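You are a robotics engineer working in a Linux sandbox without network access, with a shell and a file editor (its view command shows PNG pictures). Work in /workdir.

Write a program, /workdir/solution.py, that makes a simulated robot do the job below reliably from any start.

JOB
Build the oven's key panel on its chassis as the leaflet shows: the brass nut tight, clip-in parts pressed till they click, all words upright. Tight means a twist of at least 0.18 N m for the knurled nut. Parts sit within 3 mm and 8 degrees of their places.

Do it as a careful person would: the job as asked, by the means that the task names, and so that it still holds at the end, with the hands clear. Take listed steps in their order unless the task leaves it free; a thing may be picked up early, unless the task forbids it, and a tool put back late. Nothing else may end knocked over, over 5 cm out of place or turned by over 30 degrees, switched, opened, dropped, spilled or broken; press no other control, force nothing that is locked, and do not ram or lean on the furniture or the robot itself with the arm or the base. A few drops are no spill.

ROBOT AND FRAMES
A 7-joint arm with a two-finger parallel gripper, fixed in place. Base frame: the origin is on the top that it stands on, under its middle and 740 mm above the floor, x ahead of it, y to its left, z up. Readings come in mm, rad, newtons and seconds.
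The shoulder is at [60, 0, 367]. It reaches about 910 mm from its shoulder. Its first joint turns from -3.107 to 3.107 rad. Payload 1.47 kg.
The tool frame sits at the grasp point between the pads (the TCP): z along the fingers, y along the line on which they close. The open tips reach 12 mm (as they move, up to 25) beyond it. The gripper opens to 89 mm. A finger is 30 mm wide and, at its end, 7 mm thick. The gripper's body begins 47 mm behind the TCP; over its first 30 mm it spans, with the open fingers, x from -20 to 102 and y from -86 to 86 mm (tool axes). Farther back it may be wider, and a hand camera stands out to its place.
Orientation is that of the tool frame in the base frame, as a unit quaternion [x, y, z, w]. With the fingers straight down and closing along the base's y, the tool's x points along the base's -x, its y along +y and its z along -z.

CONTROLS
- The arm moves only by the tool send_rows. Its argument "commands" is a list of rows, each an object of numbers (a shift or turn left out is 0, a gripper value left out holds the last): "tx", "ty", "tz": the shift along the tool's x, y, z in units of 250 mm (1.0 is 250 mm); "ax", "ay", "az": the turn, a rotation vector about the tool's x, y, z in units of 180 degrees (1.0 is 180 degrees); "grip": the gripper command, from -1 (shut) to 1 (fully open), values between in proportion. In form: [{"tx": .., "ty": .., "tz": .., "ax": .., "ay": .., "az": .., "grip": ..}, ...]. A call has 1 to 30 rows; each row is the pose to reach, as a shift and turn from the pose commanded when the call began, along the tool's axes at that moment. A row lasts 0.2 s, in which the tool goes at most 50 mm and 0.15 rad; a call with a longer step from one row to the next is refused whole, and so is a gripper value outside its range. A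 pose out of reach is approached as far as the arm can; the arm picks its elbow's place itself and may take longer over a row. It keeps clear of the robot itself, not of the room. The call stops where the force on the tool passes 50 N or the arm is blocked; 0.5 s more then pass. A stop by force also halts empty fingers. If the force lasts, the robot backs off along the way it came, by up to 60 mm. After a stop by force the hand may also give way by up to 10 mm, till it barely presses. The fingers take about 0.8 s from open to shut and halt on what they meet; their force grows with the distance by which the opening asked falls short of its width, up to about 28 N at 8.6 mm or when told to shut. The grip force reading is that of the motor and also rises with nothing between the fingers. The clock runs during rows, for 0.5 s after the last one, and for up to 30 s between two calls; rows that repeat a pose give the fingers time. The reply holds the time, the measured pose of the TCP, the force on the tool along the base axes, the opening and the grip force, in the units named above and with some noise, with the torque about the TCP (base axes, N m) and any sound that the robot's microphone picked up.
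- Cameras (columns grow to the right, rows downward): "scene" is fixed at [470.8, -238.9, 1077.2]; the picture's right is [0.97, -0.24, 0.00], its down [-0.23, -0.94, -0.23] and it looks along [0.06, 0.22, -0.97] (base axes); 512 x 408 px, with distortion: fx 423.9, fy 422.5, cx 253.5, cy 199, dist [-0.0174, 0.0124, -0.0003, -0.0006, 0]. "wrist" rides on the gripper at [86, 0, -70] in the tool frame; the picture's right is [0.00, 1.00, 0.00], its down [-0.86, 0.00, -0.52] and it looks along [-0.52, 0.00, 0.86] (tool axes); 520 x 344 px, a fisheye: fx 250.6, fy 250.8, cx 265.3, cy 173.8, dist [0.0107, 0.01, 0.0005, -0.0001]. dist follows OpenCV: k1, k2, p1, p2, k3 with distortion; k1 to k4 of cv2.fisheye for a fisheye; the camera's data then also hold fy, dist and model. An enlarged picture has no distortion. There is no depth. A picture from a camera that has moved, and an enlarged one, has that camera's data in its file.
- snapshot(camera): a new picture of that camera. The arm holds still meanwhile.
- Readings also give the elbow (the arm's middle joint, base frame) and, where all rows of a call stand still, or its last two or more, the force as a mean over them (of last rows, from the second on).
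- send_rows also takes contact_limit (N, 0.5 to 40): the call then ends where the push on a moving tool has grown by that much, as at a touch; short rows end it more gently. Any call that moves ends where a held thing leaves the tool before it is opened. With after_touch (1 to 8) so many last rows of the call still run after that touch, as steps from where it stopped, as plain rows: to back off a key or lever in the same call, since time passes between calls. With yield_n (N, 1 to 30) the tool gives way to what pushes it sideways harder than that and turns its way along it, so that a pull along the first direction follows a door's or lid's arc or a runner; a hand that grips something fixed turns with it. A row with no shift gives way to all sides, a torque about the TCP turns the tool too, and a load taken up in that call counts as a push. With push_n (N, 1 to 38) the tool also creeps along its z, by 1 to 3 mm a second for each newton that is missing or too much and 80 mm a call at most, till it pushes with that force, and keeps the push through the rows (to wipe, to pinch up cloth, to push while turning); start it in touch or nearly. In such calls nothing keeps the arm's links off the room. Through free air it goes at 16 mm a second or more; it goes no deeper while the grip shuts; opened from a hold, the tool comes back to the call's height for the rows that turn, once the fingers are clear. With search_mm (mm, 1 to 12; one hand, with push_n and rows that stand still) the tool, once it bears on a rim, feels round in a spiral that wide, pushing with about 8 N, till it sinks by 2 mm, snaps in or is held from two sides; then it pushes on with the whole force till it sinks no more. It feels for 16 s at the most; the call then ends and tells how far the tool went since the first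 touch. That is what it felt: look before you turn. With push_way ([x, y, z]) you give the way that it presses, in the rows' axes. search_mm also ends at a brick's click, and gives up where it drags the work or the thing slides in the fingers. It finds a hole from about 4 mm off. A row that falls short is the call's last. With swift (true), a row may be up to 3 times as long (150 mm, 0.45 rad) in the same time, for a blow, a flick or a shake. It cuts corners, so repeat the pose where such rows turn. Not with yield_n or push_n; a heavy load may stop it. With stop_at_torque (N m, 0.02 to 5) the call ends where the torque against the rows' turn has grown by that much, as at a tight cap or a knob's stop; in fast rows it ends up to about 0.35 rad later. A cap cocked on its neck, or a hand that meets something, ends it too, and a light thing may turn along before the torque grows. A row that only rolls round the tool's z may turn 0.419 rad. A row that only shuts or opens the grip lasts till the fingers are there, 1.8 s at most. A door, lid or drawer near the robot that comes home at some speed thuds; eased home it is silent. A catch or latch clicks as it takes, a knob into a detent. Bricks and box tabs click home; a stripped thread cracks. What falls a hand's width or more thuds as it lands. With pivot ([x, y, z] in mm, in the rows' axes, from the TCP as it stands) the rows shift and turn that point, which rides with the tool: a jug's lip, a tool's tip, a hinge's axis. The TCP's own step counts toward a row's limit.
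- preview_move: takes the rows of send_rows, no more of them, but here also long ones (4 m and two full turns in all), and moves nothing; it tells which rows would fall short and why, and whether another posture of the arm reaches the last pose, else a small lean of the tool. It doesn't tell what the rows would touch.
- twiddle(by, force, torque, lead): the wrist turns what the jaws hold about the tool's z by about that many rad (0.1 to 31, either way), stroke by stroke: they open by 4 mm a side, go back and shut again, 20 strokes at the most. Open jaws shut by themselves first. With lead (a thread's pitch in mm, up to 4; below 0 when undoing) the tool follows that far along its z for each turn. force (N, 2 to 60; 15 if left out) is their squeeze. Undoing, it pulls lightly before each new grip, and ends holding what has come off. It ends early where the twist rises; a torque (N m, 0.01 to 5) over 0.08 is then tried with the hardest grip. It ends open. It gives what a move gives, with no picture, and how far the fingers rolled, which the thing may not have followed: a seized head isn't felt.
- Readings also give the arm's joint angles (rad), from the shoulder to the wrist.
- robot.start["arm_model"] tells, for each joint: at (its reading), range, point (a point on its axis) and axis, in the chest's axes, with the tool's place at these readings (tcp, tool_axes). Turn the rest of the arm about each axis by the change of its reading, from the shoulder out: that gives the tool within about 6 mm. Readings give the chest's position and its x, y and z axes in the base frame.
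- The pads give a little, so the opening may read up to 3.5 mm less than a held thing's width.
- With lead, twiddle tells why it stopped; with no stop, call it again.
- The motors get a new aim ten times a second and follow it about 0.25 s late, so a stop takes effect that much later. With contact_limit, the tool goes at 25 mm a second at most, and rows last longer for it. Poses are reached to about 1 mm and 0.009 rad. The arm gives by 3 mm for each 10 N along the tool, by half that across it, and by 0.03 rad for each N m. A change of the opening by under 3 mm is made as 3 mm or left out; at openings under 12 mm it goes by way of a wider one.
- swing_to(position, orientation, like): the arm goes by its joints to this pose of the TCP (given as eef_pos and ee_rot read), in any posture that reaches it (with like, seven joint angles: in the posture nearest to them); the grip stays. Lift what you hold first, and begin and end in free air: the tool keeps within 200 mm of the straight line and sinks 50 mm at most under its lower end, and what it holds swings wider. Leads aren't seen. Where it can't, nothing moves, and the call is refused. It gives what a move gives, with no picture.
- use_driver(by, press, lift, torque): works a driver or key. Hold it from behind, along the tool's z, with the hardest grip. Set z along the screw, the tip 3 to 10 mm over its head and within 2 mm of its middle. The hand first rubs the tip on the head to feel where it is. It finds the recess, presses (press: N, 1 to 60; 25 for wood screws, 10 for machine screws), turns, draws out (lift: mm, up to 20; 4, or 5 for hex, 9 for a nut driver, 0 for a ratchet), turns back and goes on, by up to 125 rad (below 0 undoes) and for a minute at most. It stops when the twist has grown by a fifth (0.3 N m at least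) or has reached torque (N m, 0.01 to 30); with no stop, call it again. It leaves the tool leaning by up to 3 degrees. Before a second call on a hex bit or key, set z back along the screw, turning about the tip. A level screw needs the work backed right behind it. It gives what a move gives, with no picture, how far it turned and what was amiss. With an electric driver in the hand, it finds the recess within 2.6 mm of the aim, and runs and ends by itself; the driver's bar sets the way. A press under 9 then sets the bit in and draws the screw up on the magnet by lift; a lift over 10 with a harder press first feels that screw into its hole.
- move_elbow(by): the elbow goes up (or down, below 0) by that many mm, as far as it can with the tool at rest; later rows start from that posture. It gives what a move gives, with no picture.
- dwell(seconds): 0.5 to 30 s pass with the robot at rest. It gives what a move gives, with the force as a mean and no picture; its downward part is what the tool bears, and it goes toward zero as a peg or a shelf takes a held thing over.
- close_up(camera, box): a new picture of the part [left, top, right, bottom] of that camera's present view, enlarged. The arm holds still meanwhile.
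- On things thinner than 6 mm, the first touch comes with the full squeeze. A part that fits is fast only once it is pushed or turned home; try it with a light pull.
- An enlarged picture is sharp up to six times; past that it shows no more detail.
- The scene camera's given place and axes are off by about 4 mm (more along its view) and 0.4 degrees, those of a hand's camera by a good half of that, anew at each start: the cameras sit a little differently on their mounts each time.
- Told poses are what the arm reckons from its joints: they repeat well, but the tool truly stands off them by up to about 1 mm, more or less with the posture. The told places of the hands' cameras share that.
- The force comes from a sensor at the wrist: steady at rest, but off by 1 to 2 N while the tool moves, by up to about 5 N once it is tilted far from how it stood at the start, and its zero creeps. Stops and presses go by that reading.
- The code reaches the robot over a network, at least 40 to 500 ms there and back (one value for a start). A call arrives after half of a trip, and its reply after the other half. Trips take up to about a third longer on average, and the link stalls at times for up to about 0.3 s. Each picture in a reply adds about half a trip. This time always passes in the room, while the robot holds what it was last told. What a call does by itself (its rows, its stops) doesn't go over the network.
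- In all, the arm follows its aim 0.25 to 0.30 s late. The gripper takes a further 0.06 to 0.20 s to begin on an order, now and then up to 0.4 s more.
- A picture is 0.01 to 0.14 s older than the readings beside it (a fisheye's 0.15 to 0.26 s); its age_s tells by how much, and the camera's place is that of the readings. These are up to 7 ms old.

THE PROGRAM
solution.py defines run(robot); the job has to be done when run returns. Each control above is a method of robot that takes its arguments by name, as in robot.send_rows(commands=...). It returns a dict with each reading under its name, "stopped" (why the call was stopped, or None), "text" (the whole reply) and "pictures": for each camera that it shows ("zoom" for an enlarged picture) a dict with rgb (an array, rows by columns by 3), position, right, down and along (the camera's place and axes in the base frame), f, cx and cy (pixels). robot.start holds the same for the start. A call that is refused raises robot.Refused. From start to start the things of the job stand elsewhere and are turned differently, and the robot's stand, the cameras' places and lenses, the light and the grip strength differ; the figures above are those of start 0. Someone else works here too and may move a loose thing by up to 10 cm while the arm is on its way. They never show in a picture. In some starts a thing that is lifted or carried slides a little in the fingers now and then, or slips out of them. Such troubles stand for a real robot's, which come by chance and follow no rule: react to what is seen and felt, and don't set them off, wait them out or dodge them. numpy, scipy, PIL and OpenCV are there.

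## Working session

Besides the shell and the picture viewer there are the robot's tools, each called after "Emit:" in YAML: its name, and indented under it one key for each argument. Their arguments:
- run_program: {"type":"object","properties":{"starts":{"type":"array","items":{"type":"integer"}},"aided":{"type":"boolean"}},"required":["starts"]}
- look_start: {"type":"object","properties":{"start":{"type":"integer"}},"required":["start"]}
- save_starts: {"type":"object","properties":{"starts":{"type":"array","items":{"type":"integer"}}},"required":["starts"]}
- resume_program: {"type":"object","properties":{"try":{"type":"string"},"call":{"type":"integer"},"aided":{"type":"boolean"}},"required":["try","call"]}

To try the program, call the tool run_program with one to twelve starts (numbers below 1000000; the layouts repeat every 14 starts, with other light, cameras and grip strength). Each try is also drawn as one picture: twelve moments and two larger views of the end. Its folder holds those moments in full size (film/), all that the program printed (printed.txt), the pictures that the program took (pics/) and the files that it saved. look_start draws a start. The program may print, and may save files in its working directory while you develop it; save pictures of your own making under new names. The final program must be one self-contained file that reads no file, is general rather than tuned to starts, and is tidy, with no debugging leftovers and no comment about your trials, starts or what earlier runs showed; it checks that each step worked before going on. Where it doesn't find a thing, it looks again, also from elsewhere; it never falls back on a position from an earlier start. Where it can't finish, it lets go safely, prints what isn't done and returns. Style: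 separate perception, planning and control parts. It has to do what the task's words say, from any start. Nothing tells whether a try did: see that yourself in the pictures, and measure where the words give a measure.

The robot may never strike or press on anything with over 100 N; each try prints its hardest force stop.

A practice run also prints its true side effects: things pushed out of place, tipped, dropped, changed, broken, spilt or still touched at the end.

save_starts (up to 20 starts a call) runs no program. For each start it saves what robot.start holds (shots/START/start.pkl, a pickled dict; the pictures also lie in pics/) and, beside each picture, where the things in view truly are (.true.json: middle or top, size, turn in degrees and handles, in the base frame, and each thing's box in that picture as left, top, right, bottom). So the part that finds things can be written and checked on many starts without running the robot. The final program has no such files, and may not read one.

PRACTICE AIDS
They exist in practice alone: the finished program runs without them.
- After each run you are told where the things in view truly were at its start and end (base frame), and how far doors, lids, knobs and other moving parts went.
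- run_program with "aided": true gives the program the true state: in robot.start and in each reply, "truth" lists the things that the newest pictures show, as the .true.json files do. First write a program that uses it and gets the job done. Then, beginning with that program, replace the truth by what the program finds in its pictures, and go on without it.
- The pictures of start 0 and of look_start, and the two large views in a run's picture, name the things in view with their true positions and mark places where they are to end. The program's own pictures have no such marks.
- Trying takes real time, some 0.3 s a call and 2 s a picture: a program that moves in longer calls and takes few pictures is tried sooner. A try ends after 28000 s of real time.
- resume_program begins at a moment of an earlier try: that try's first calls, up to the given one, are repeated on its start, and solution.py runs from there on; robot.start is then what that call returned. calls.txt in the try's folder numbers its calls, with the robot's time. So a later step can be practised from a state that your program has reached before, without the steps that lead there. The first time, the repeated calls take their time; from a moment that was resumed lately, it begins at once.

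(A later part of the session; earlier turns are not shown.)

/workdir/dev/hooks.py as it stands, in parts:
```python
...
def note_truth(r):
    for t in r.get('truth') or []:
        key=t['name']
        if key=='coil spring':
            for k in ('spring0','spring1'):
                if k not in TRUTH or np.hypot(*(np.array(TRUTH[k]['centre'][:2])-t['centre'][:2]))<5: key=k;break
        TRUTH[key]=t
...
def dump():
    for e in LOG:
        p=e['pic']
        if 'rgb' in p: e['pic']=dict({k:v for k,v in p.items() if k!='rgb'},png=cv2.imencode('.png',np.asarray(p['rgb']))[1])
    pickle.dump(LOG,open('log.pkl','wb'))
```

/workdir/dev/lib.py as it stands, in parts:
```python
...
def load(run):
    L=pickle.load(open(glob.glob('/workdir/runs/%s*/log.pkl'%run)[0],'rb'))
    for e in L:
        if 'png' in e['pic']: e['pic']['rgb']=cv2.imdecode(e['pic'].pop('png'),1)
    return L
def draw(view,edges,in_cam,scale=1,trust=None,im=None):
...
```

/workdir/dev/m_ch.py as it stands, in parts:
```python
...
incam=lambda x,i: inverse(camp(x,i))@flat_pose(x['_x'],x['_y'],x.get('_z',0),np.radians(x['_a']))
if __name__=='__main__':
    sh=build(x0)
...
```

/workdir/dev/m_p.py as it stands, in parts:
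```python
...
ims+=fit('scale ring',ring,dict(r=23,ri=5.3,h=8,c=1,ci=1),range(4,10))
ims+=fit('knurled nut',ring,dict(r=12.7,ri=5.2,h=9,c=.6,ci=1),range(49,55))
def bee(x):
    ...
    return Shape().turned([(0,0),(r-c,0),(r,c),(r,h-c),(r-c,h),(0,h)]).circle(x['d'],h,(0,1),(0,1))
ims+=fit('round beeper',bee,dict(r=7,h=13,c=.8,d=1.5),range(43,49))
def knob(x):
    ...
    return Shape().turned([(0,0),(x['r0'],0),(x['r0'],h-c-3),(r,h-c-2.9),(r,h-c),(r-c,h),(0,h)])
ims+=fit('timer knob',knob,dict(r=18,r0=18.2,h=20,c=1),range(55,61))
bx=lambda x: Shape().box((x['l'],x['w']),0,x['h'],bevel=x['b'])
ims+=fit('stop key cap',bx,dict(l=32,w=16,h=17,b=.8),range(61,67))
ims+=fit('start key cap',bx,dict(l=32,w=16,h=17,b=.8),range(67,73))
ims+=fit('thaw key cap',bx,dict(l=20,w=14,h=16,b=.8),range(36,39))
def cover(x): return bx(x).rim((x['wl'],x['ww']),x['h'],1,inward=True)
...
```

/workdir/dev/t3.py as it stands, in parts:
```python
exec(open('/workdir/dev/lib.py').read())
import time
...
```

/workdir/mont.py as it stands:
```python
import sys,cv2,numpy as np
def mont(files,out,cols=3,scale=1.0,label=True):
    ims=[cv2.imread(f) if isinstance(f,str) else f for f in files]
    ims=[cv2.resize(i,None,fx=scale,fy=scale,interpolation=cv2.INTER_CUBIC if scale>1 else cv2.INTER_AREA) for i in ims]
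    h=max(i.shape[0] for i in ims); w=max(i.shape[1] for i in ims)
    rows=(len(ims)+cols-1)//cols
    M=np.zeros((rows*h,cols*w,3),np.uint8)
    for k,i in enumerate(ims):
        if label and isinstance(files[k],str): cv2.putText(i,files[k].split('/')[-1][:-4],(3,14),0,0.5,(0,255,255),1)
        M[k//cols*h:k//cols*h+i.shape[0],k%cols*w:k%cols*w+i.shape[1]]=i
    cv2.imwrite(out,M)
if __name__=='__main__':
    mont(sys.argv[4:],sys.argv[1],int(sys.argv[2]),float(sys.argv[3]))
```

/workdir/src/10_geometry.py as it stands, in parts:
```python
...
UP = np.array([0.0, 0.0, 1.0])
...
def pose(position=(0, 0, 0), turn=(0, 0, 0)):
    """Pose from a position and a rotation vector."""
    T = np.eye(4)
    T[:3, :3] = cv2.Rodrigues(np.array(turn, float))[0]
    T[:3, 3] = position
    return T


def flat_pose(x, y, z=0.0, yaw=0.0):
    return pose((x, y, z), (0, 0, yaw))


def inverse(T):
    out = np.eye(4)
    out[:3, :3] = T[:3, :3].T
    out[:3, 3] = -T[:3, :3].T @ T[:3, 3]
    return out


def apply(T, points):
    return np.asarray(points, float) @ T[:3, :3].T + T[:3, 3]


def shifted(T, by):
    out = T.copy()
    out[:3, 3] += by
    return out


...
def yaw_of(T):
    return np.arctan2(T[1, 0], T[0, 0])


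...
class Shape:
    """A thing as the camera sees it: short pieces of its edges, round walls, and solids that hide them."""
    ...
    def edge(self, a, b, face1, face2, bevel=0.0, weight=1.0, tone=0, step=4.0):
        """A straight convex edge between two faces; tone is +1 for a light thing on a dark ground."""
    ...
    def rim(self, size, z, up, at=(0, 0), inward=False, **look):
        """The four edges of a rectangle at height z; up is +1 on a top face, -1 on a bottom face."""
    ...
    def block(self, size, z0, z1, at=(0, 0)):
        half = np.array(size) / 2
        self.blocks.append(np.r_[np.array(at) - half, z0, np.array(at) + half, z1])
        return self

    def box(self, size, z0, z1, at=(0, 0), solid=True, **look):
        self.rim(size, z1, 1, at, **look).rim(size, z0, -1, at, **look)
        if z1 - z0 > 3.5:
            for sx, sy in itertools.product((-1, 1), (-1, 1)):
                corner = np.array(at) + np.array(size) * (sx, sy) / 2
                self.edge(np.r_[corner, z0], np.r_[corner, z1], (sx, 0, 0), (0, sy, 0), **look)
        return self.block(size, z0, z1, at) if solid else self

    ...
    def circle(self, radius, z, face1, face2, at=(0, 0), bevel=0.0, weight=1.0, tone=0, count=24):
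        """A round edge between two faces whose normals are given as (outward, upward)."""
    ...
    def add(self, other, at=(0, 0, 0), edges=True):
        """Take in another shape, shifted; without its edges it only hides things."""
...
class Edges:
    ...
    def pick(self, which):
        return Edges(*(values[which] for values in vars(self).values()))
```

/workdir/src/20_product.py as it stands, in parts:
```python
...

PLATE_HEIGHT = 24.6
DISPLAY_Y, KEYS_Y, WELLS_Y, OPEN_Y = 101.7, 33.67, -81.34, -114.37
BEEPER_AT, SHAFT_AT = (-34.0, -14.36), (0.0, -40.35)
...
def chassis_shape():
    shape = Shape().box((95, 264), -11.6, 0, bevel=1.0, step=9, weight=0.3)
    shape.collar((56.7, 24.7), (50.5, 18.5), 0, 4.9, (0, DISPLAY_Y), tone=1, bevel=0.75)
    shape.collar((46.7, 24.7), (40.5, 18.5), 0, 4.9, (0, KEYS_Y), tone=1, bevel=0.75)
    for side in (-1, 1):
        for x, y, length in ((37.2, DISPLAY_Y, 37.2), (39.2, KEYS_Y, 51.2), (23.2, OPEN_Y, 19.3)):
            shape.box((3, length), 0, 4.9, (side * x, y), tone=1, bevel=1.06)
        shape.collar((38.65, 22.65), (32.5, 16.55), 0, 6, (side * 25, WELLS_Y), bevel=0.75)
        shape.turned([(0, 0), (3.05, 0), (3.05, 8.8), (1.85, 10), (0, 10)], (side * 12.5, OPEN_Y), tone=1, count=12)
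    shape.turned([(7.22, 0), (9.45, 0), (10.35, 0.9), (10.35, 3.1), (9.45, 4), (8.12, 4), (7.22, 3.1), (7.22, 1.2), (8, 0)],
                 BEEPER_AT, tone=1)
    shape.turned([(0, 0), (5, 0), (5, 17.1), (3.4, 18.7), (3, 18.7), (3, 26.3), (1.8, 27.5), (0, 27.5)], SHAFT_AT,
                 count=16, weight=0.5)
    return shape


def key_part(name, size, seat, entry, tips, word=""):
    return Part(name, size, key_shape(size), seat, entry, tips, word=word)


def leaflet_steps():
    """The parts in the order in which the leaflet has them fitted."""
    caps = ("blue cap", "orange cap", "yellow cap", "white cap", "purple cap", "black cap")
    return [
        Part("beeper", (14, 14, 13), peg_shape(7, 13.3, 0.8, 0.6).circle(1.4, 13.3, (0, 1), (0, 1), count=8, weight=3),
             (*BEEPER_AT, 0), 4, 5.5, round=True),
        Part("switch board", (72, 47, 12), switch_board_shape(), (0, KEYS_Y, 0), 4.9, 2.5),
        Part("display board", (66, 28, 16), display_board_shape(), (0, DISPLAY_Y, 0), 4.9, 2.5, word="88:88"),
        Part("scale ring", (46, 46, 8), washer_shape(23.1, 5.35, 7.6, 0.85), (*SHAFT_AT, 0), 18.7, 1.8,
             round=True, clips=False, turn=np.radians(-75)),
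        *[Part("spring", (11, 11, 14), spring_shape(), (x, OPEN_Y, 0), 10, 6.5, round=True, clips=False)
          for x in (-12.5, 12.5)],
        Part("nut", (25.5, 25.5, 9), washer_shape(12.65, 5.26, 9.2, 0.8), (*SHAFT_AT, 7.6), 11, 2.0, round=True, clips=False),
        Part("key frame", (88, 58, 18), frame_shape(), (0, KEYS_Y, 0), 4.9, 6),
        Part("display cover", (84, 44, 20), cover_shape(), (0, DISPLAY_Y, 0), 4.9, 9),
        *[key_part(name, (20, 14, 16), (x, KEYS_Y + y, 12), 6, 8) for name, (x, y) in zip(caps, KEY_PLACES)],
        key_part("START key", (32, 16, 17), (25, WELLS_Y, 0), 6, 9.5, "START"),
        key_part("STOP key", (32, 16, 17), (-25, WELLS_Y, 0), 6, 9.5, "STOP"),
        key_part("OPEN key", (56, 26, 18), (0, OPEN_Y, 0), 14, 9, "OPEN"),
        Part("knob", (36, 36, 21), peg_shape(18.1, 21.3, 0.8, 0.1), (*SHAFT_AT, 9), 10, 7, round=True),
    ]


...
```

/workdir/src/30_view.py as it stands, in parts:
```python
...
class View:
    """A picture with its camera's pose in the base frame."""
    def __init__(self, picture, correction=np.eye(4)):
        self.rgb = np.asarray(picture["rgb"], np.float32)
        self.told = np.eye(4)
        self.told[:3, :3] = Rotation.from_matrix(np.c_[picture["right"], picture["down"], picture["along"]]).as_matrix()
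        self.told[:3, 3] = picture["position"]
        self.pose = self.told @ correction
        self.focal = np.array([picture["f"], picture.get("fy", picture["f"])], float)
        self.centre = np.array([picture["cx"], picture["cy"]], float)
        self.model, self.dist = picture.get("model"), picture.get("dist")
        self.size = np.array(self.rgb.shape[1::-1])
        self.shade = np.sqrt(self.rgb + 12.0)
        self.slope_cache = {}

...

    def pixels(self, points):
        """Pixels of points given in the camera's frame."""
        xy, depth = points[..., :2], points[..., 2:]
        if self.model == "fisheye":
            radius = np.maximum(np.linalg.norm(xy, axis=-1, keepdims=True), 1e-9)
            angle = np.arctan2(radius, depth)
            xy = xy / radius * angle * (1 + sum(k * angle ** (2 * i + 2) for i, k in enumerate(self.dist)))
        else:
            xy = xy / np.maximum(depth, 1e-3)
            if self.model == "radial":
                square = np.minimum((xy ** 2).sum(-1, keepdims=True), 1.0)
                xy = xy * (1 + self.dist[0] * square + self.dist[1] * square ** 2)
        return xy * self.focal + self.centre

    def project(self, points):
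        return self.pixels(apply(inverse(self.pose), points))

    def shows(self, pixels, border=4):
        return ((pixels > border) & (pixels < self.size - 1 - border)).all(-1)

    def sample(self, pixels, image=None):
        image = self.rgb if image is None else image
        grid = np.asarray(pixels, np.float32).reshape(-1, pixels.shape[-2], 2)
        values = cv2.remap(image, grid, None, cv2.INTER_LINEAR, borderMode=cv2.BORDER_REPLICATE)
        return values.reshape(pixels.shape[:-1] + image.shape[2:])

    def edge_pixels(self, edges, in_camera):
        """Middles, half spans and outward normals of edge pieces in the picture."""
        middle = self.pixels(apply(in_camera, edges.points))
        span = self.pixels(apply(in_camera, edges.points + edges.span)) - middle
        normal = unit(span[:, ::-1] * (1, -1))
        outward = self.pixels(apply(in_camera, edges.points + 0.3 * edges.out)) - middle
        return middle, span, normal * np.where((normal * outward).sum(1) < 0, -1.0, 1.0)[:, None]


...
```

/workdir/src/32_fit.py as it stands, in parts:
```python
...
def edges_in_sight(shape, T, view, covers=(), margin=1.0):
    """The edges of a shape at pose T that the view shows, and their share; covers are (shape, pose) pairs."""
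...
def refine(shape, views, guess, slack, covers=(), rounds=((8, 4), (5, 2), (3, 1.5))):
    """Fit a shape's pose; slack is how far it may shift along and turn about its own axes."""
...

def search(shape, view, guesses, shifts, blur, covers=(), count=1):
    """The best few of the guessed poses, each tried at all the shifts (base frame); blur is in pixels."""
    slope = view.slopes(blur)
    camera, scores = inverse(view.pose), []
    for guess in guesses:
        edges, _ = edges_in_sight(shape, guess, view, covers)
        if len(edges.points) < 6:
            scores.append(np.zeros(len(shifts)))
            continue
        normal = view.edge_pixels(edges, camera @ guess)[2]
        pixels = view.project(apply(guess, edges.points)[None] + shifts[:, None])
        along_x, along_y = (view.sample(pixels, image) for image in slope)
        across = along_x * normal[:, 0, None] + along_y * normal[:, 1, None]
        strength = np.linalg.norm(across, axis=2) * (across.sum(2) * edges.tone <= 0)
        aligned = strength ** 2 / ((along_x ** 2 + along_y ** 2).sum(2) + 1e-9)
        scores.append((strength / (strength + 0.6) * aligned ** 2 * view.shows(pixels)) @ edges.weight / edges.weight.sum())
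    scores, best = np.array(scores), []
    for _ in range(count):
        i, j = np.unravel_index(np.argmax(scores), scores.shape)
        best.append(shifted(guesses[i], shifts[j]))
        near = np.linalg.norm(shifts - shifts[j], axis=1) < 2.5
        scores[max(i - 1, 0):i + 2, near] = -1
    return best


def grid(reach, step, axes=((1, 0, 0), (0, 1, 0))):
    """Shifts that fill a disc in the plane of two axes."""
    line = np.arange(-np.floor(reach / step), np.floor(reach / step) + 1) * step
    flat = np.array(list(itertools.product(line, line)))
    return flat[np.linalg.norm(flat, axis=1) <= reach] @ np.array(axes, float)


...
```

View /workdir/v/a.png

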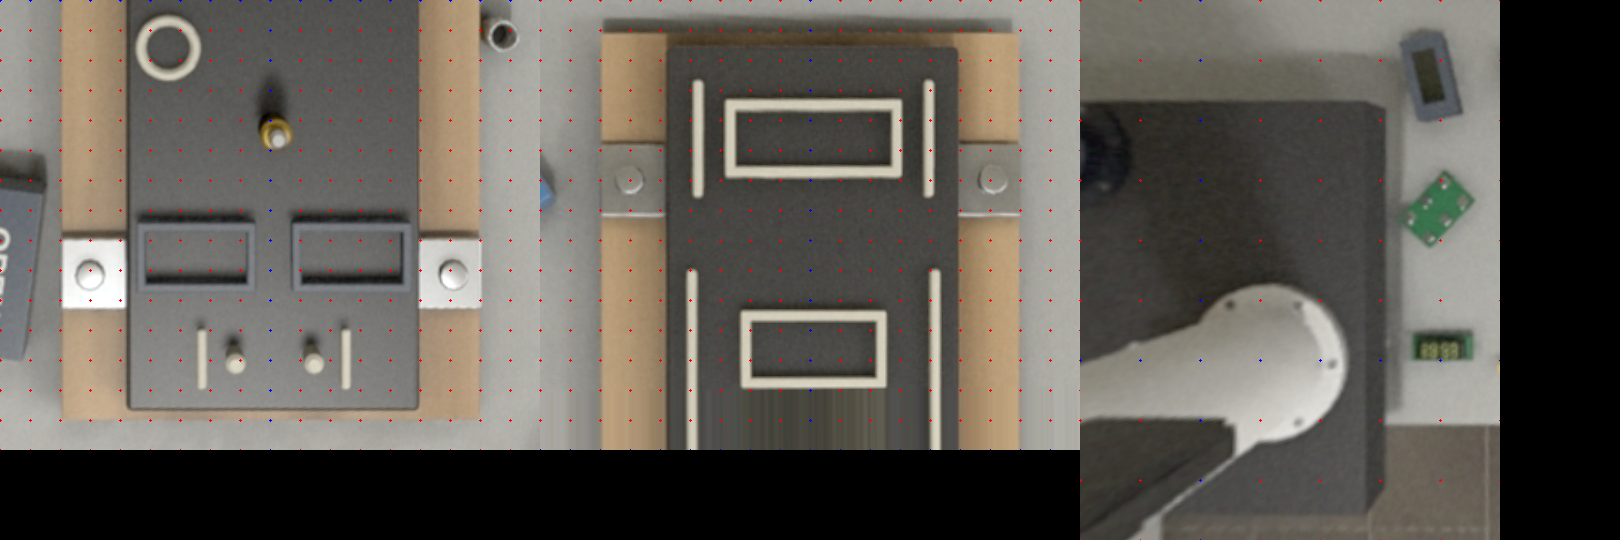

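```bash
cd /workdir
python3 - <<'E'
s=open('/workdir/src/30_view.py').read()
a=s.index("        self.slope_cache = {}"); b=s.index("    def pixels(self")
s=s[:a]+'''        self.grain_cache = {}

    def grain(self, blur):
        """Where the picture has edges and how they run: (cos, sin) of twice the normal's angle, spread by blur."""
        if blur not in self.grain_cache:
            soft = cv2.GaussianBlur(self.shade, (0, 0), 0.8)
            dx, dy = (cv2.Sobel(soft, cv2.CV_32F, order, 1 - order, scale=0.125) for order in (1, 0))
            grain = np.dstack([(dx * dx - dy * dy).sum(2), 2 * (dx * dy).sum(2)])
            power = np.linalg.norm(grain, axis=2, keepdims=True)
            grain *= np.sqrt(power) / (power + 0.01) / (np.sqrt(power) + 0.25)
            self.grain_cache[blur] = cv2.GaussianBlur(grain, (0, 0), blur) * max(1.0, 0.6 * blur)
        return self.grain_cache[blur]

'''+s[b:]
s=s.replace('''    def edge_pixels(''','''    def flat(self, plane, xs, ys, image=None):
        """The picture as it falls on the plane z = 0 of a pose, with a row for each y, and where it has pixels."""
        x, y = np.meshgrid(xs, ys)
        pixels = self.project(apply(plane, np.dstack([x, y, 0 * x])))
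        return self.sample(pixels, image), self.shows(pixels, 1)

    def edge_pixels(''')
open('/workdir/src/30_view.py','w').write(s)
s=open('/workdir/src/32_fit.py').read()
a=s.index("def search("); b=s.index("def grid(")
s=s[:a]+'''def search(shape, view, guesses, shifts, blur, covers=(), count=1):
    """The best few of the guessed poses, each tried at all the shifts (base frame); blur is in pixels."""
    camera, scores = inverse(view.pose), np.zeros((len(guesses), len(shifts)))
    offsets = (shifts @ camera[:3, :3].T).astype(np.float32)
    for index, guess in enumerate(guesses):
        edges, _ = edges_in_sight(shape, guess, view, covers)
        if len(edges.points) > 5:
            edges = edges.pick(np.unique(np.linspace(0, len(edges.points) - 1, 90).astype(int)))
            x, y = view.edge_pixels(edges, camera @ guess)[2].T
            pixels = view.pixels(apply(camera @ guess, edges.points).astype(np.float32) + offsets[:, None])
            grain = view.sample(pixels, view.grain(blur))
            agreement = np.maximum(grain[..., 0] * (x * x - y * y) + grain[..., 1] * 2 * x * y, 0)
            scores[index] = agreement @ edges.weight / edges.weight.sum()
    best = []
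    while len(best) < count and (not best or scores.max() > 0):
        i, j = np.unravel_index(np.argmax(scores), scores.shape)
        best.append(shifted(guesses[i], shifts[j]))
        scores[:, np.linalg.norm(shifts - shifts[j], axis=1) < 4] = 0
    return best


'''+s[b:]
open('/workdir/src/32_fit.py','w').write(s)
s=open('/workdir/src/20_product.py').read()
s=s.replace('''    shape = Shape().box((95, 264), -11.6, 0, bevel=1.0, step=9, weight=0.3)
''','''    shape = Shape().box((95, 264), -11.6, 0, bevel=1.0, step=9, weight=0.3).block(WOOD_SIZE, -PLATE_HEIGHT, -11.6)
''').replace("PLATE_HEIGHT = 24.6\n","PLATE_HEIGHT, WOOD_SIZE = 24.6, (139.5, 278.5)\n")
s=s.replace('''def key_part(''','''def leaflet_shape():
    """A leaning sheet's frame has its origin in the middle of its foot and y up the sheet."""
    shape = Shape().rim((421, 298), 0, 1, (0, 149), step=12).block((421, 298), -3, 0, (0, 149))
    for x, y0 in ((-202, 8), (-101, 95), (1, 8), (103, 95), (204, 8)):
        shape.edge((x, y0, 0), (x, 270, 0), UP, (1, 0, 0), step=15, weight=0.5)
    return shape.rim((34, 67), 0, 1, (104, 46), step=6)


def card_shape():
    shape = Shape().rim((201, 201), 0, 1, (0, 100), step=12).block((201, 201), -3, 0, (0, 100))
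    return shape.rim((178, 160), 0, 1, (0, 88), step=10).rim((164, 76), 0, 1, (0, 99), step=10, weight=0.5)


SHEET_LEAN = pose(turn=(np.radians(60), 0, 0))
# Each sheet's shape, and where it may stand: a middle in the chassis' frame, a distance and an angle.
SHEETS = [(leaflet_shape(), (0, 230), 110, 16), (card_shape(), (380, 230), 170, 50)]
ROBOT_STAND = Shape().block((400, 346), 68, 102, (-59, 43)).block((320, 230), 0, 70, (-50, 10))


def key_part(''')
open('/workdir/src/20_product.py','w').write(s)
E
cat > src/34_find.py <<'E'


ON_TABLE = (4, 4, 0.5, 0.002, 0.002, 0.08)


def find_chassis(shape, view):
    """The chassis in a wide view, found by its dark plate between two strips of wood."""
    xs, ys = np.arange(250, 800, 3.0), np.arange(-520, 480, 3.0)
    flat, shown = view.flat(flat_pose(0, 0, 13), xs, ys)
    warmth = (flat[..., 0] - flat[..., 2]) / (flat.sum(2) + 60) * shown
    x, y = np.meshgrid(*[np.arange(-53, 54) * 3.0] * 2)
    best = []
    for yaw in np.radians(np.arange(-90, 90, 5)):
        across, along = np.abs(x * np.cos(yaw) + y * np.sin(yaw)), np.abs(y * np.cos(yaw) - x * np.sin(yaw))
        strips = (across > 50) & (across < 69) & (along < 138)
        others = (across < 85) & (along < 152) & ~strips
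        match = cv2.filter2D(warmth, -1, strips / strips.sum() - others / others.sum())
        row, column = np.unravel_index(np.argmax(match), match.shape)
        best.append((match[row, column], xs[column], ys[row], yaw))
    _, x, y, yaw = max(best)
    fits = []
    for flip in (0, np.pi):
        guesses = [flat_pose(x, y, PLATE_HEIGHT, yaw + flip + turn) for turn in np.radians(np.arange(-6, 7, 1.5))]
        guess = search(shape, view, guesses, grid(24, 1.5), 1.0)[0]
        fits.append(refine(shape, [view], guess, ON_TABLE, rounds=((3, 2), (2, 1))))
    return max(fits, key=lambda fit: fit.score)


def find_sheet(sheet, view, chassis, covers):
    """The leaflet or the key card, which lean back on the table behind the chassis."""
    shape, middle, reach, angle = sheet
    x, y, _ = apply(chassis, (*middle, 0))
    turns = yaw_of(chassis) + np.radians(np.arange(-angle, angle + 1, 3))
    rough = search(shape, view, [flat_pose(x, y, 0, turn) @ SHEET_LEAN for turn in turns], grid(reach, 6), 2.5, covers, 6)
    fits = []
    for guess in rough:
        guesses = [flat_pose(*guess[:3, 3], yaw_of(guess) + turn) @ SHEET_LEAN for turn in np.radians(np.arange(-3, 4))]
        guess = search(shape, view, guesses, grid(10, 2), 1.0, covers)[0]
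        fits.append(refine(shape, [view], guess, (3, 2, 2, 0.02, 0.02, 0.01), covers, ((3, 2), (2, 1.5))))
    return max(fits, key=lambda fit: fit.score)
E
cat > dev/t4.py <<'E'
exec(open('/workdir/dev/lib.py').read())
import time
ch=chassis_shape(); ims=[]; out={}
for d in sorted(glob.glob('/workdir/runs/01[01]_*')):
    L=load(d.split('/')[-1]); V=[View(e['pic']) for e in L]; t=time.time()
    f=find_chassis(ch,V[0]); t1=time.time()-t
    g=refine(ch,[V[4],V[5]],f.pose,ON_TABLE,rounds=((14,8),(8,4),(4,2),(3,1.5)))
    v=V[13]; im=None; S=[]
    for sh in SHEETS:
        s=find_sheet(sh,v,g.pose,[]); S.append(s); T=inverse(v.pose)@s.pose; im=draw(v,edges_in_sight(sh[0],s.pose,v)[0],T,im=im)
    print(d[-7:],f.pose[:2,3],'%.1f %.2f %.2f'%(np.degrees(yaw_of(g.pose)),f.score,g.score),*['%s %.0f %.0f %.2f'%(apply(inverse(g.pose),s.pose[:3,3]),np.degrees(yaw_of(s.pose)),np.degrees(np.arcsin(s.pose[2,1])),s.score) for s in S],'%.1f %.1f'%(t1,time.time()-t))
    ims.append(im); out[d.split('/')[-1]]=(g.pose,[s.pose for s in S])
pickle.dump(out,open('/workdir/dev/scenes.pkl','wb'))
mont(ims,'v/a.png',4,.9)
E
python3 dev/t4.py
```

```text
_start3 [452.44 114.26] -0.1 0.58 0.73 [-12.39 247.24 -20.44] -1 61 0.78 [344.52 272.28 -21.9 ] 1 60 0.88 0.4 1.4
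start14 [551.79  11.9 ] -0.0 0.56 0.69 [-42.49 211.8  -26.44] 3 60 0.80 [352.92 115.66 -22.74] -24 59 0.85 0.4 1.4
start15 [451.13 115.84] -0.0 0.50 0.71 [  3.77 226.8  -27.15] -3 60 0.80 [348.41 223.21 -29.06] -2 61 0.81 0.4 1.4
start16 [502.8   62.48] 0.1 0.66 0.71 [-44.15 248.99 -21.06] 2 60 0.84 [388.58 177.23 -19.62] 7 59 0.92 0.4 1.3
start18 [500.71  13.9 ] -0.1 0.48 0.65 [  6.54 231.42 -21.42] -1 60 0.79 [356.01 190.79 -22.36] -30 59 0.87 0.4 1.4
start19 [453.34  15.33] -0.1 0.55 0.69 [ 13.05 226.6  -20.12] 8 60 0.79 [391.03 111.57 -21.79] 14 60 0.80 0.4 1.4
start20 [514.82 160.31] 179.6 0.23 0.22 [-32.91 277.24 -24.74] 179 60 0.93 [250.75 318.04 -25.04] -170 60 0.68 0.4 1.3
start21 [496.8  61.7] 0.0 0.61 0.76 [-66.79 238.21 -20.36] 6 60 0.83 [296.06 285.86 -24.55] -9 60 0.89 0.5 1.5
start22 [548.11  63.02] -0.1 0.59 0.68 [-23.82 255.91 -26.84] 3 60 0.82 [330.62 251.14 -24.  ] -15 60 0.83 0.4 1.4
start23 [549.05 111.46] -0.2 0.58 0.70 [-27.78 237.69 -19.3 ] -3 60 0.79 [301.62 260.95 -20.98] -24 59 0.87 0.4 1.4
start25 [ 449.16 -184.23] 0.1 0.63 0.73 [-25.23 230.86 -25.95] 6 60 0.81 [385.27 174.2  -22.43] 3 59 0.87 0.4 1.4
start26 [503.32 113.7 ] -0.1 0.62 0.73 [ -2.77 249.83 -21.09] -4 60 0.82 [361.17 242.31 -20.87] -13 60 0.87 0.4 1.4
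start27 [552.03  63.52] -0.2 0.67 0.75 [ -0.52 232.11 -25.68] 1 60 0.81 [439.34 178.03 -22.73] 7 60 0.87 0.4 1.4
```

View /workdir/v/a.png

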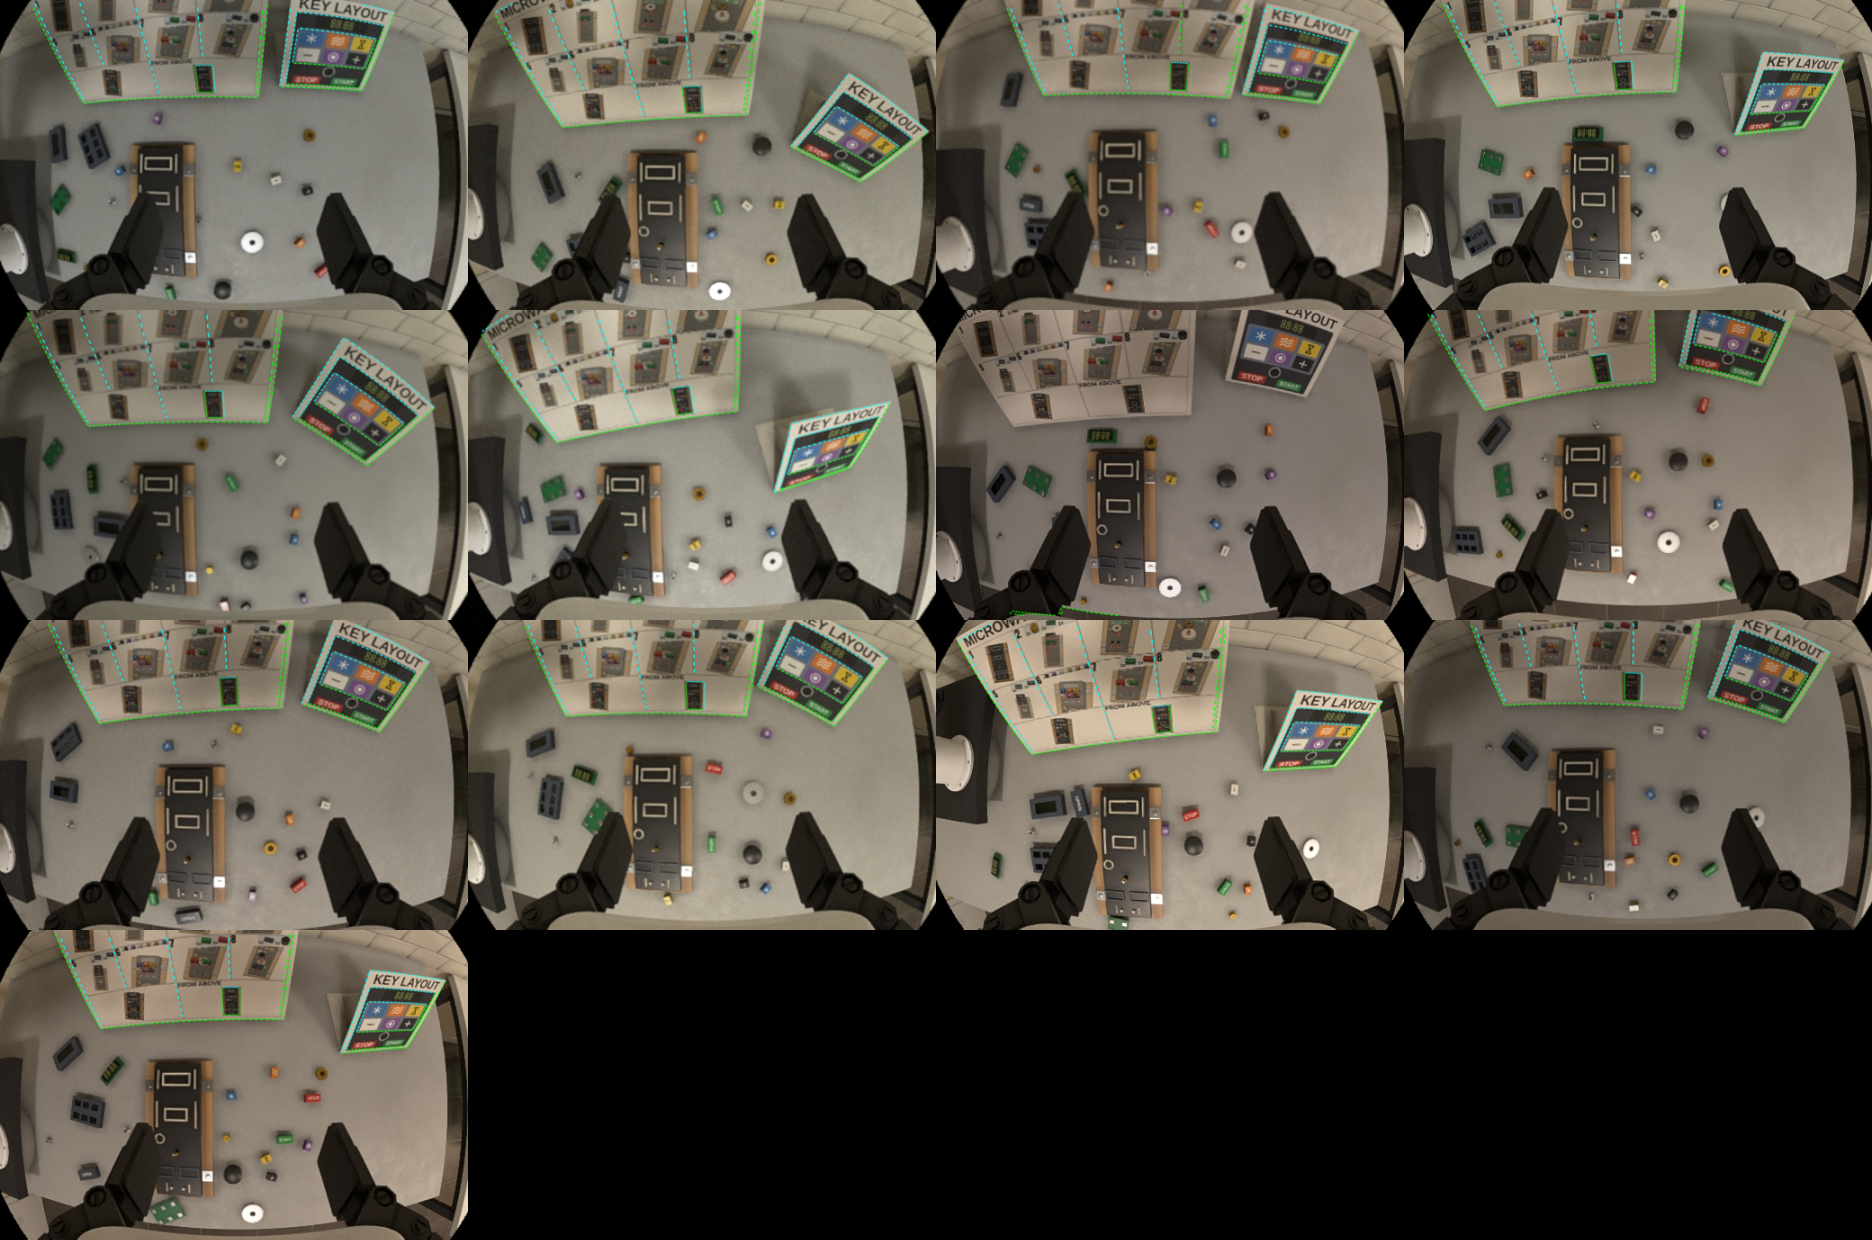

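```bash
cd /workdir && python3 - <<'E'
s=open('/workdir/src/34_find.py').read()
s=s.replace('''        guess = search(shape, view, guesses, grid(24, 1.5), 1.0)[0]
        fits.append(refine(shape, [view], guess, ON_TABLE, rounds=((3, 2), (2, 1))))
    return max(fits, key=lambda fit: fit.score)
''','''        for guess in search(shape, view, guesses, grid(80, 2.0), 1.0, count=4):
            fits.append(refine(shape, [view], guess, ON_TABLE, rounds=((3, 2), (2, 1))))
    return max(fits, key=lambda fit: fit.score * fit.seen)
''').replace('''(2, 1.5))))
    return max(fits, key=lambda fit: fit.score)''','''(2, 1.5))))
    return max(fits, key=lambda fit: fit.score * min(2 * fit.seen, 1))''')
open('/workdir/src/34_find.py','w').write(s)
E
python3 dev/t4.py | cut -c1-50 | awk '{printf "%s | ",$0} END {print ""}'
cat > dev/t5.py <<'E'
exec(open('/workdir/dev/lib.py').read())
NAMES={'scale ring':'scale ring','coil spring':'spring','display board':'display board','display cover':'display cover','switch board':'switch board','key frame':'key frame','thaw key cap':'blue cap','power key cap':'orange cap','timer key cap':'yellow cap','minus key cap':'white cap','plate key cap':'purple cap','plus key cap':'black cap','round beeper':'beeper','knurled nut':'nut','timer knob':'knob','stop key cap':'STOP key','start key cap':'START key'}
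P={p.name:p for p in leaflet_steps()}
SC=pickle.load(open('/workdir/dev/scenes.pkl','rb'))
if __name__=='__main__':
    res={}; pats={}; allnames=set()
    for d,(C,S) in SC.items():
        L=load(d)
        for e in L:
            if e['tag']!='tile': continue
            v=View(e['pic'])
            for t in e['truth']:
                allnames.add(t['name'])
                if t['name'] not in NAMES: continue
                p=P[NAMES[t['name']]]; T=flat_pose(*t['centre'][:2],0,np.radians(t['yaw']))
                if edges_in_sight(p.shape,T,v)[1]<.95: continue
                T=search(p.shape,v,[T],grid(8,.7),1.0)[0]; f=refine(p.shape,[v],T,ON_TABLE,rounds=((3,1.5),(2,1)))
                xs=np.arange(-45,45,.5); im,ok=v.flat(f.pose@pose((0,0,p.size[2])),xs,xs[::-1]); r=np.hypot(*np.meshgrid(xs,xs))
                tab=np.median(im[ok&(r>max(p.size[:2])*.5+8)],0) if (ok&(r>max(p.size[:2])*.5+8)).sum()>50 else np.median(v.rgb,(0,1))
                res.setdefault(p.name,[]).append(f.score)
                h=max(p.size[:2])*.5+3; xs=np.linspace(-h,h,64); im,_=v.flat(f.pose@pose((0,0,p.size[2])),xs,xs[::-1])
                pats.setdefault(p.name,[]).append((im/tab*128).clip(0,255).astype('u1')[:,:,::-1])
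    print(allnames-set(NAMES))
    for k,v in res.items(): print(k,len(v),np.percentile(v,[0,10,50,100]))
    M=np.zeros((64*len(pats),64*26,3),'u1')
    for i,(k,v) in enumerate(pats.items()):
        for j,im in enumerate(v[:26]): M[i*64:i*64+64,j*64:j*64+64]=im
    cv2.imwrite('/workdir/v/a.png',M)
E
python3 dev/t5.py
```

```text
_start3 [452.45 114.28] -0.1 0.58 0.73 [-12.39 247 | start14 [551.79  11.89] -0.0 0.56 0.69 [-42.49 211 | start15 [450.77 115.94] -0.0 0.50 0.71 [  3.77 226 | start16 [502.78  62.48] 0.1 0.66 0.71 [-44.16 248. | start18 [500.4   13.91] -0.1 0.50 0.65 [  6.54 231 | start19 [453.29  15.26] -0.1 0.55 0.69 [ 13.04 226 | start20 [503.22 118.1 ] 0.1 0.65 0.73 [-82.07 208. | start21 [496.8   61.67] 0.0 0.61 0.76 [-66.79 238. | start22 [548.05  63.03] -0.1 0.59 0.68 [-23.82 255 | start23 [549.01 111.47] -0.2 0.59 0.70 [-27.78 237 | start25 [ 449.15 -184.3 ] 0.1 0.63 0.72 [-25.23 23 | start26 [503.33 113.72] -0.1 0.62 0.73 [ -2.77 249 | start27 [552.07  63.52] -0.2 0.67 0.75 [ -0.52 232 | 
set()
spring 36 [0.42 0.47 0.56 0.76]
display board 15 [0.59 0.64 0.69 0.8 ]
switch board 12 [0.59 0.61 0.76 0.93]
beeper 15 [0.52 0.54 0.61 0.78]
display cover 12 [0.62 0.67 0.78 0.85]
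key frame 14 [0.61 0.63 0.75 0.82]
blue cap 20 [0.6  0.73 0.8  0.92]
purple cap 19 [0.56 0.59 0.72 0.88]
scale ring 16 [0.45 0.5  0.53 0.6 ]
orange cap 20 [0.44 0.55 0.85 0.95]
black cap 21 [0.61 0.64 0.76 0.95]
knob 16 [0.64 0.68 0.77 0.84]
yellow cap 14 [0.53 0.63 0.86 0.94]
white cap 17 [0.65 0.76 0.9  0.98]
nut 18 [0.51 0.53 0.6  0.68]
STOP key 8 [0.69 0.73 0.82 0.86]
START key 1 [0.79 0.79 0.79 0.79]
```

View /workdir/v/a.png

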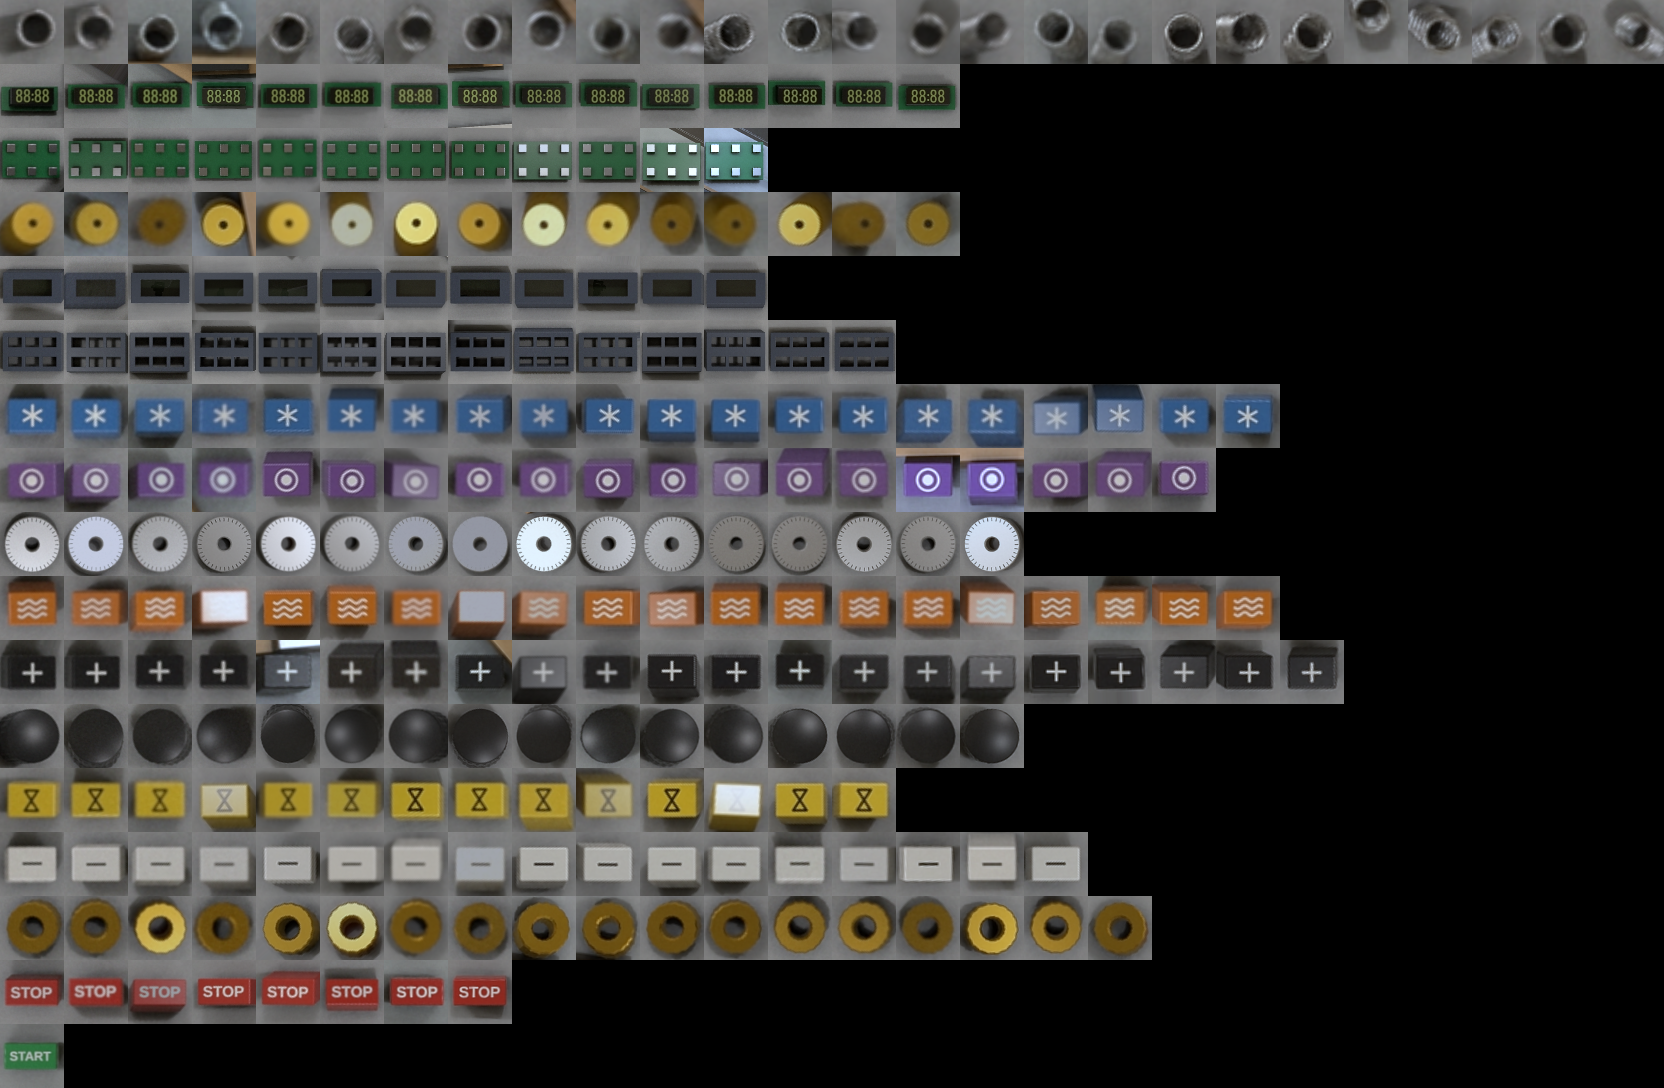

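```bash
cd /workdir && cat > dev/t6.py <<'E'
exec(open('/workdir/dev/t5.py').read().split("if __name__")[0])
C=pose([-1.55,-1.56,-0.1],np.radians([-0.21,-0.04,0.25])); L=load('005'); F={}
def face(v,p,T,s=10):
    T=search(p.shape,v,[T],grid(8,.7),2.0)[0]; f=refine(p.shape,[v],T,ON_TABLE)
    xs=np.arange(-p.size[0]/2,p.size[0]/2,1/s)+.5/s; ys=np.arange(-p.size[1]/2,p.size[1]/2,1/s)+.5/s
    return v.flat(f.pose@pose((0,0,p.size[2]+(.4 if p.word=='88:88' else 0))),xs,ys[::-1])[0]
tr={t['name']:t for e in L for t in e['truth'] or []}
for i,n in ((36,'thaw key cap'),(39,'plate key cap'),(41,'plus key cap'),(61,'stop key cap'),(67,'start key cap'),(22,'display board')):
    t=tr[n]; F[NAMES[n]]=face(View(L[i]['pic'],C),P[NAMES[n]],flat_pose(*t['centre'][:2],0,np.radians(t['yaw'])))
F['OPEN key']=face(View(load('008')[0]['pic']),P['OPEN key'],flat_pose(320.7,-54.9,0,np.radians(15.5)))
acc={}
for d in SC:
    for e in load(d):
        if e['tag']!='tile': continue
        for t in e['truth']:
            if t['name'] in ('power key cap','timer key cap','minus key cap'):
                p=P[NAMES[t['name']]]; v=View(e['pic']); T=flat_pose(*t['centre'][:2],0,np.radians(t['yaw']))
                if edges_in_sight(p.shape,T,v)[1]>.95: acc.setdefault(p.name,[]).append(face(v,p,T))
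for k,v in acc.items(): F[k]=np.median(v,0)
pickle.dump(F,open('/workdir/dev/faces.pkl','wb'))
M=np.zeros((560,1500,3),'u1'); x=0; y=0
for k in ['blue cap','purple cap','black cap','orange cap','yellow cap','white cap',None,'STOP key','START key','display board',None,'OPEN key']:
    if k is None: x=0; y+=150 if y==0 else 0; y+=0; continue
    im=(F[k]/F[k].max()*255)[:,:,::-1].astype('u1').copy(); h,w=im.shape[:2]
    for gx in range(-30,31,2):
        for gy in range(-14,15,2): cv2.circle(im,(int(w/2+gx*10),int(h/2-gy*10)),1 if gx and gy else 2,(0,0,255) if gx and gy else (255,255,0),-1)
    if k=='OPEN key': x,y=0,310; im=im[10:]
    M[y:y+im.shape[0],x:x+w]=im; x+=w+10
cv2.imwrite('/workdir/v/a.png',M)
for k,f in F.items():
    g=f.mean(2); bg=np.median(g) if k!='display board' else 20; d=np.abs(g-bg); d[:12]=0; d[-12:]=0; d[:,:15]=0; d[:,-15:]=0
    if k=='display board': d[:55]=0; d[-55:]=0; d[:,:95]=0; d[:,-95:]=0
    m=d>d.max()*.5; lab,n=ndimage.label(m); h,w=m.shape
    print(k,[(round((s[1].start-w/2)/10,1),round((s[1].stop-w/2)/10,1),round((h/2-s[0].stop)/10,1),round((h/2-s[0].start)/10,1)) for s in sorted(ndimage.find_objects(lab),key=lambda s:s[1].start)])
E
python3 dev/t6.py
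```

```text
blue cap [(-4.2, 4.1, -4.9, 4.2)]
purple cap [(-5.1, 4.6, -4.9, 4.9), (-2.5, 2.0, -2.3, 2.3)]
black cap [(-4.2, 3.9, -4.0, 4.1)]
STOP key [(-12.4, -7.0, -3.2, 3.2), (-6.4, -1.0, -3.1, 3.2), (-0.7, 5.8, -3.2, 3.3), (6.7, 12.0, -3.2, 3.2)]
START key [(-12.5, -8.0, -2.7, 2.8), (-7.6, -3.1, -2.6, 2.7), (-3.2, 1.8, -2.6, 2.7), (2.6, 7.4, -2.6, 2.7), (7.8, 12.3, -2.6, 2.7)]
display board [(-18.9, -11.7, -7.4, 7.4), (-10.0, -2.8, -7.4, 7.4), (-0.8, 1.1, 0.2, 2.2), (-0.8, 1.2, -5.5, -3.4), (2.6, 9.7, -7.4, 7.4), (11.5, 18.7, -7.4, 7.4)]
OPEN key [(-15.0, -7.6, -3.8, 3.7), (-6.3, -0.3, -3.7, 3.6), (0.9, 6.9, -3.7, 3.6), (8.1, 14.5, -3.7, 3.7)]
orange cap [(-6.1, 6.1, 1.4, 4.0), (-6.1, 6.1, -1.4, 1.2), (-6.1, 6.1, -4.3, -1.6)]
yellow cap [(-3.3, 2.9, -4.7, 4.7)]
white cap [(-4.0, 4.0, -0.7, 0.5)]
```

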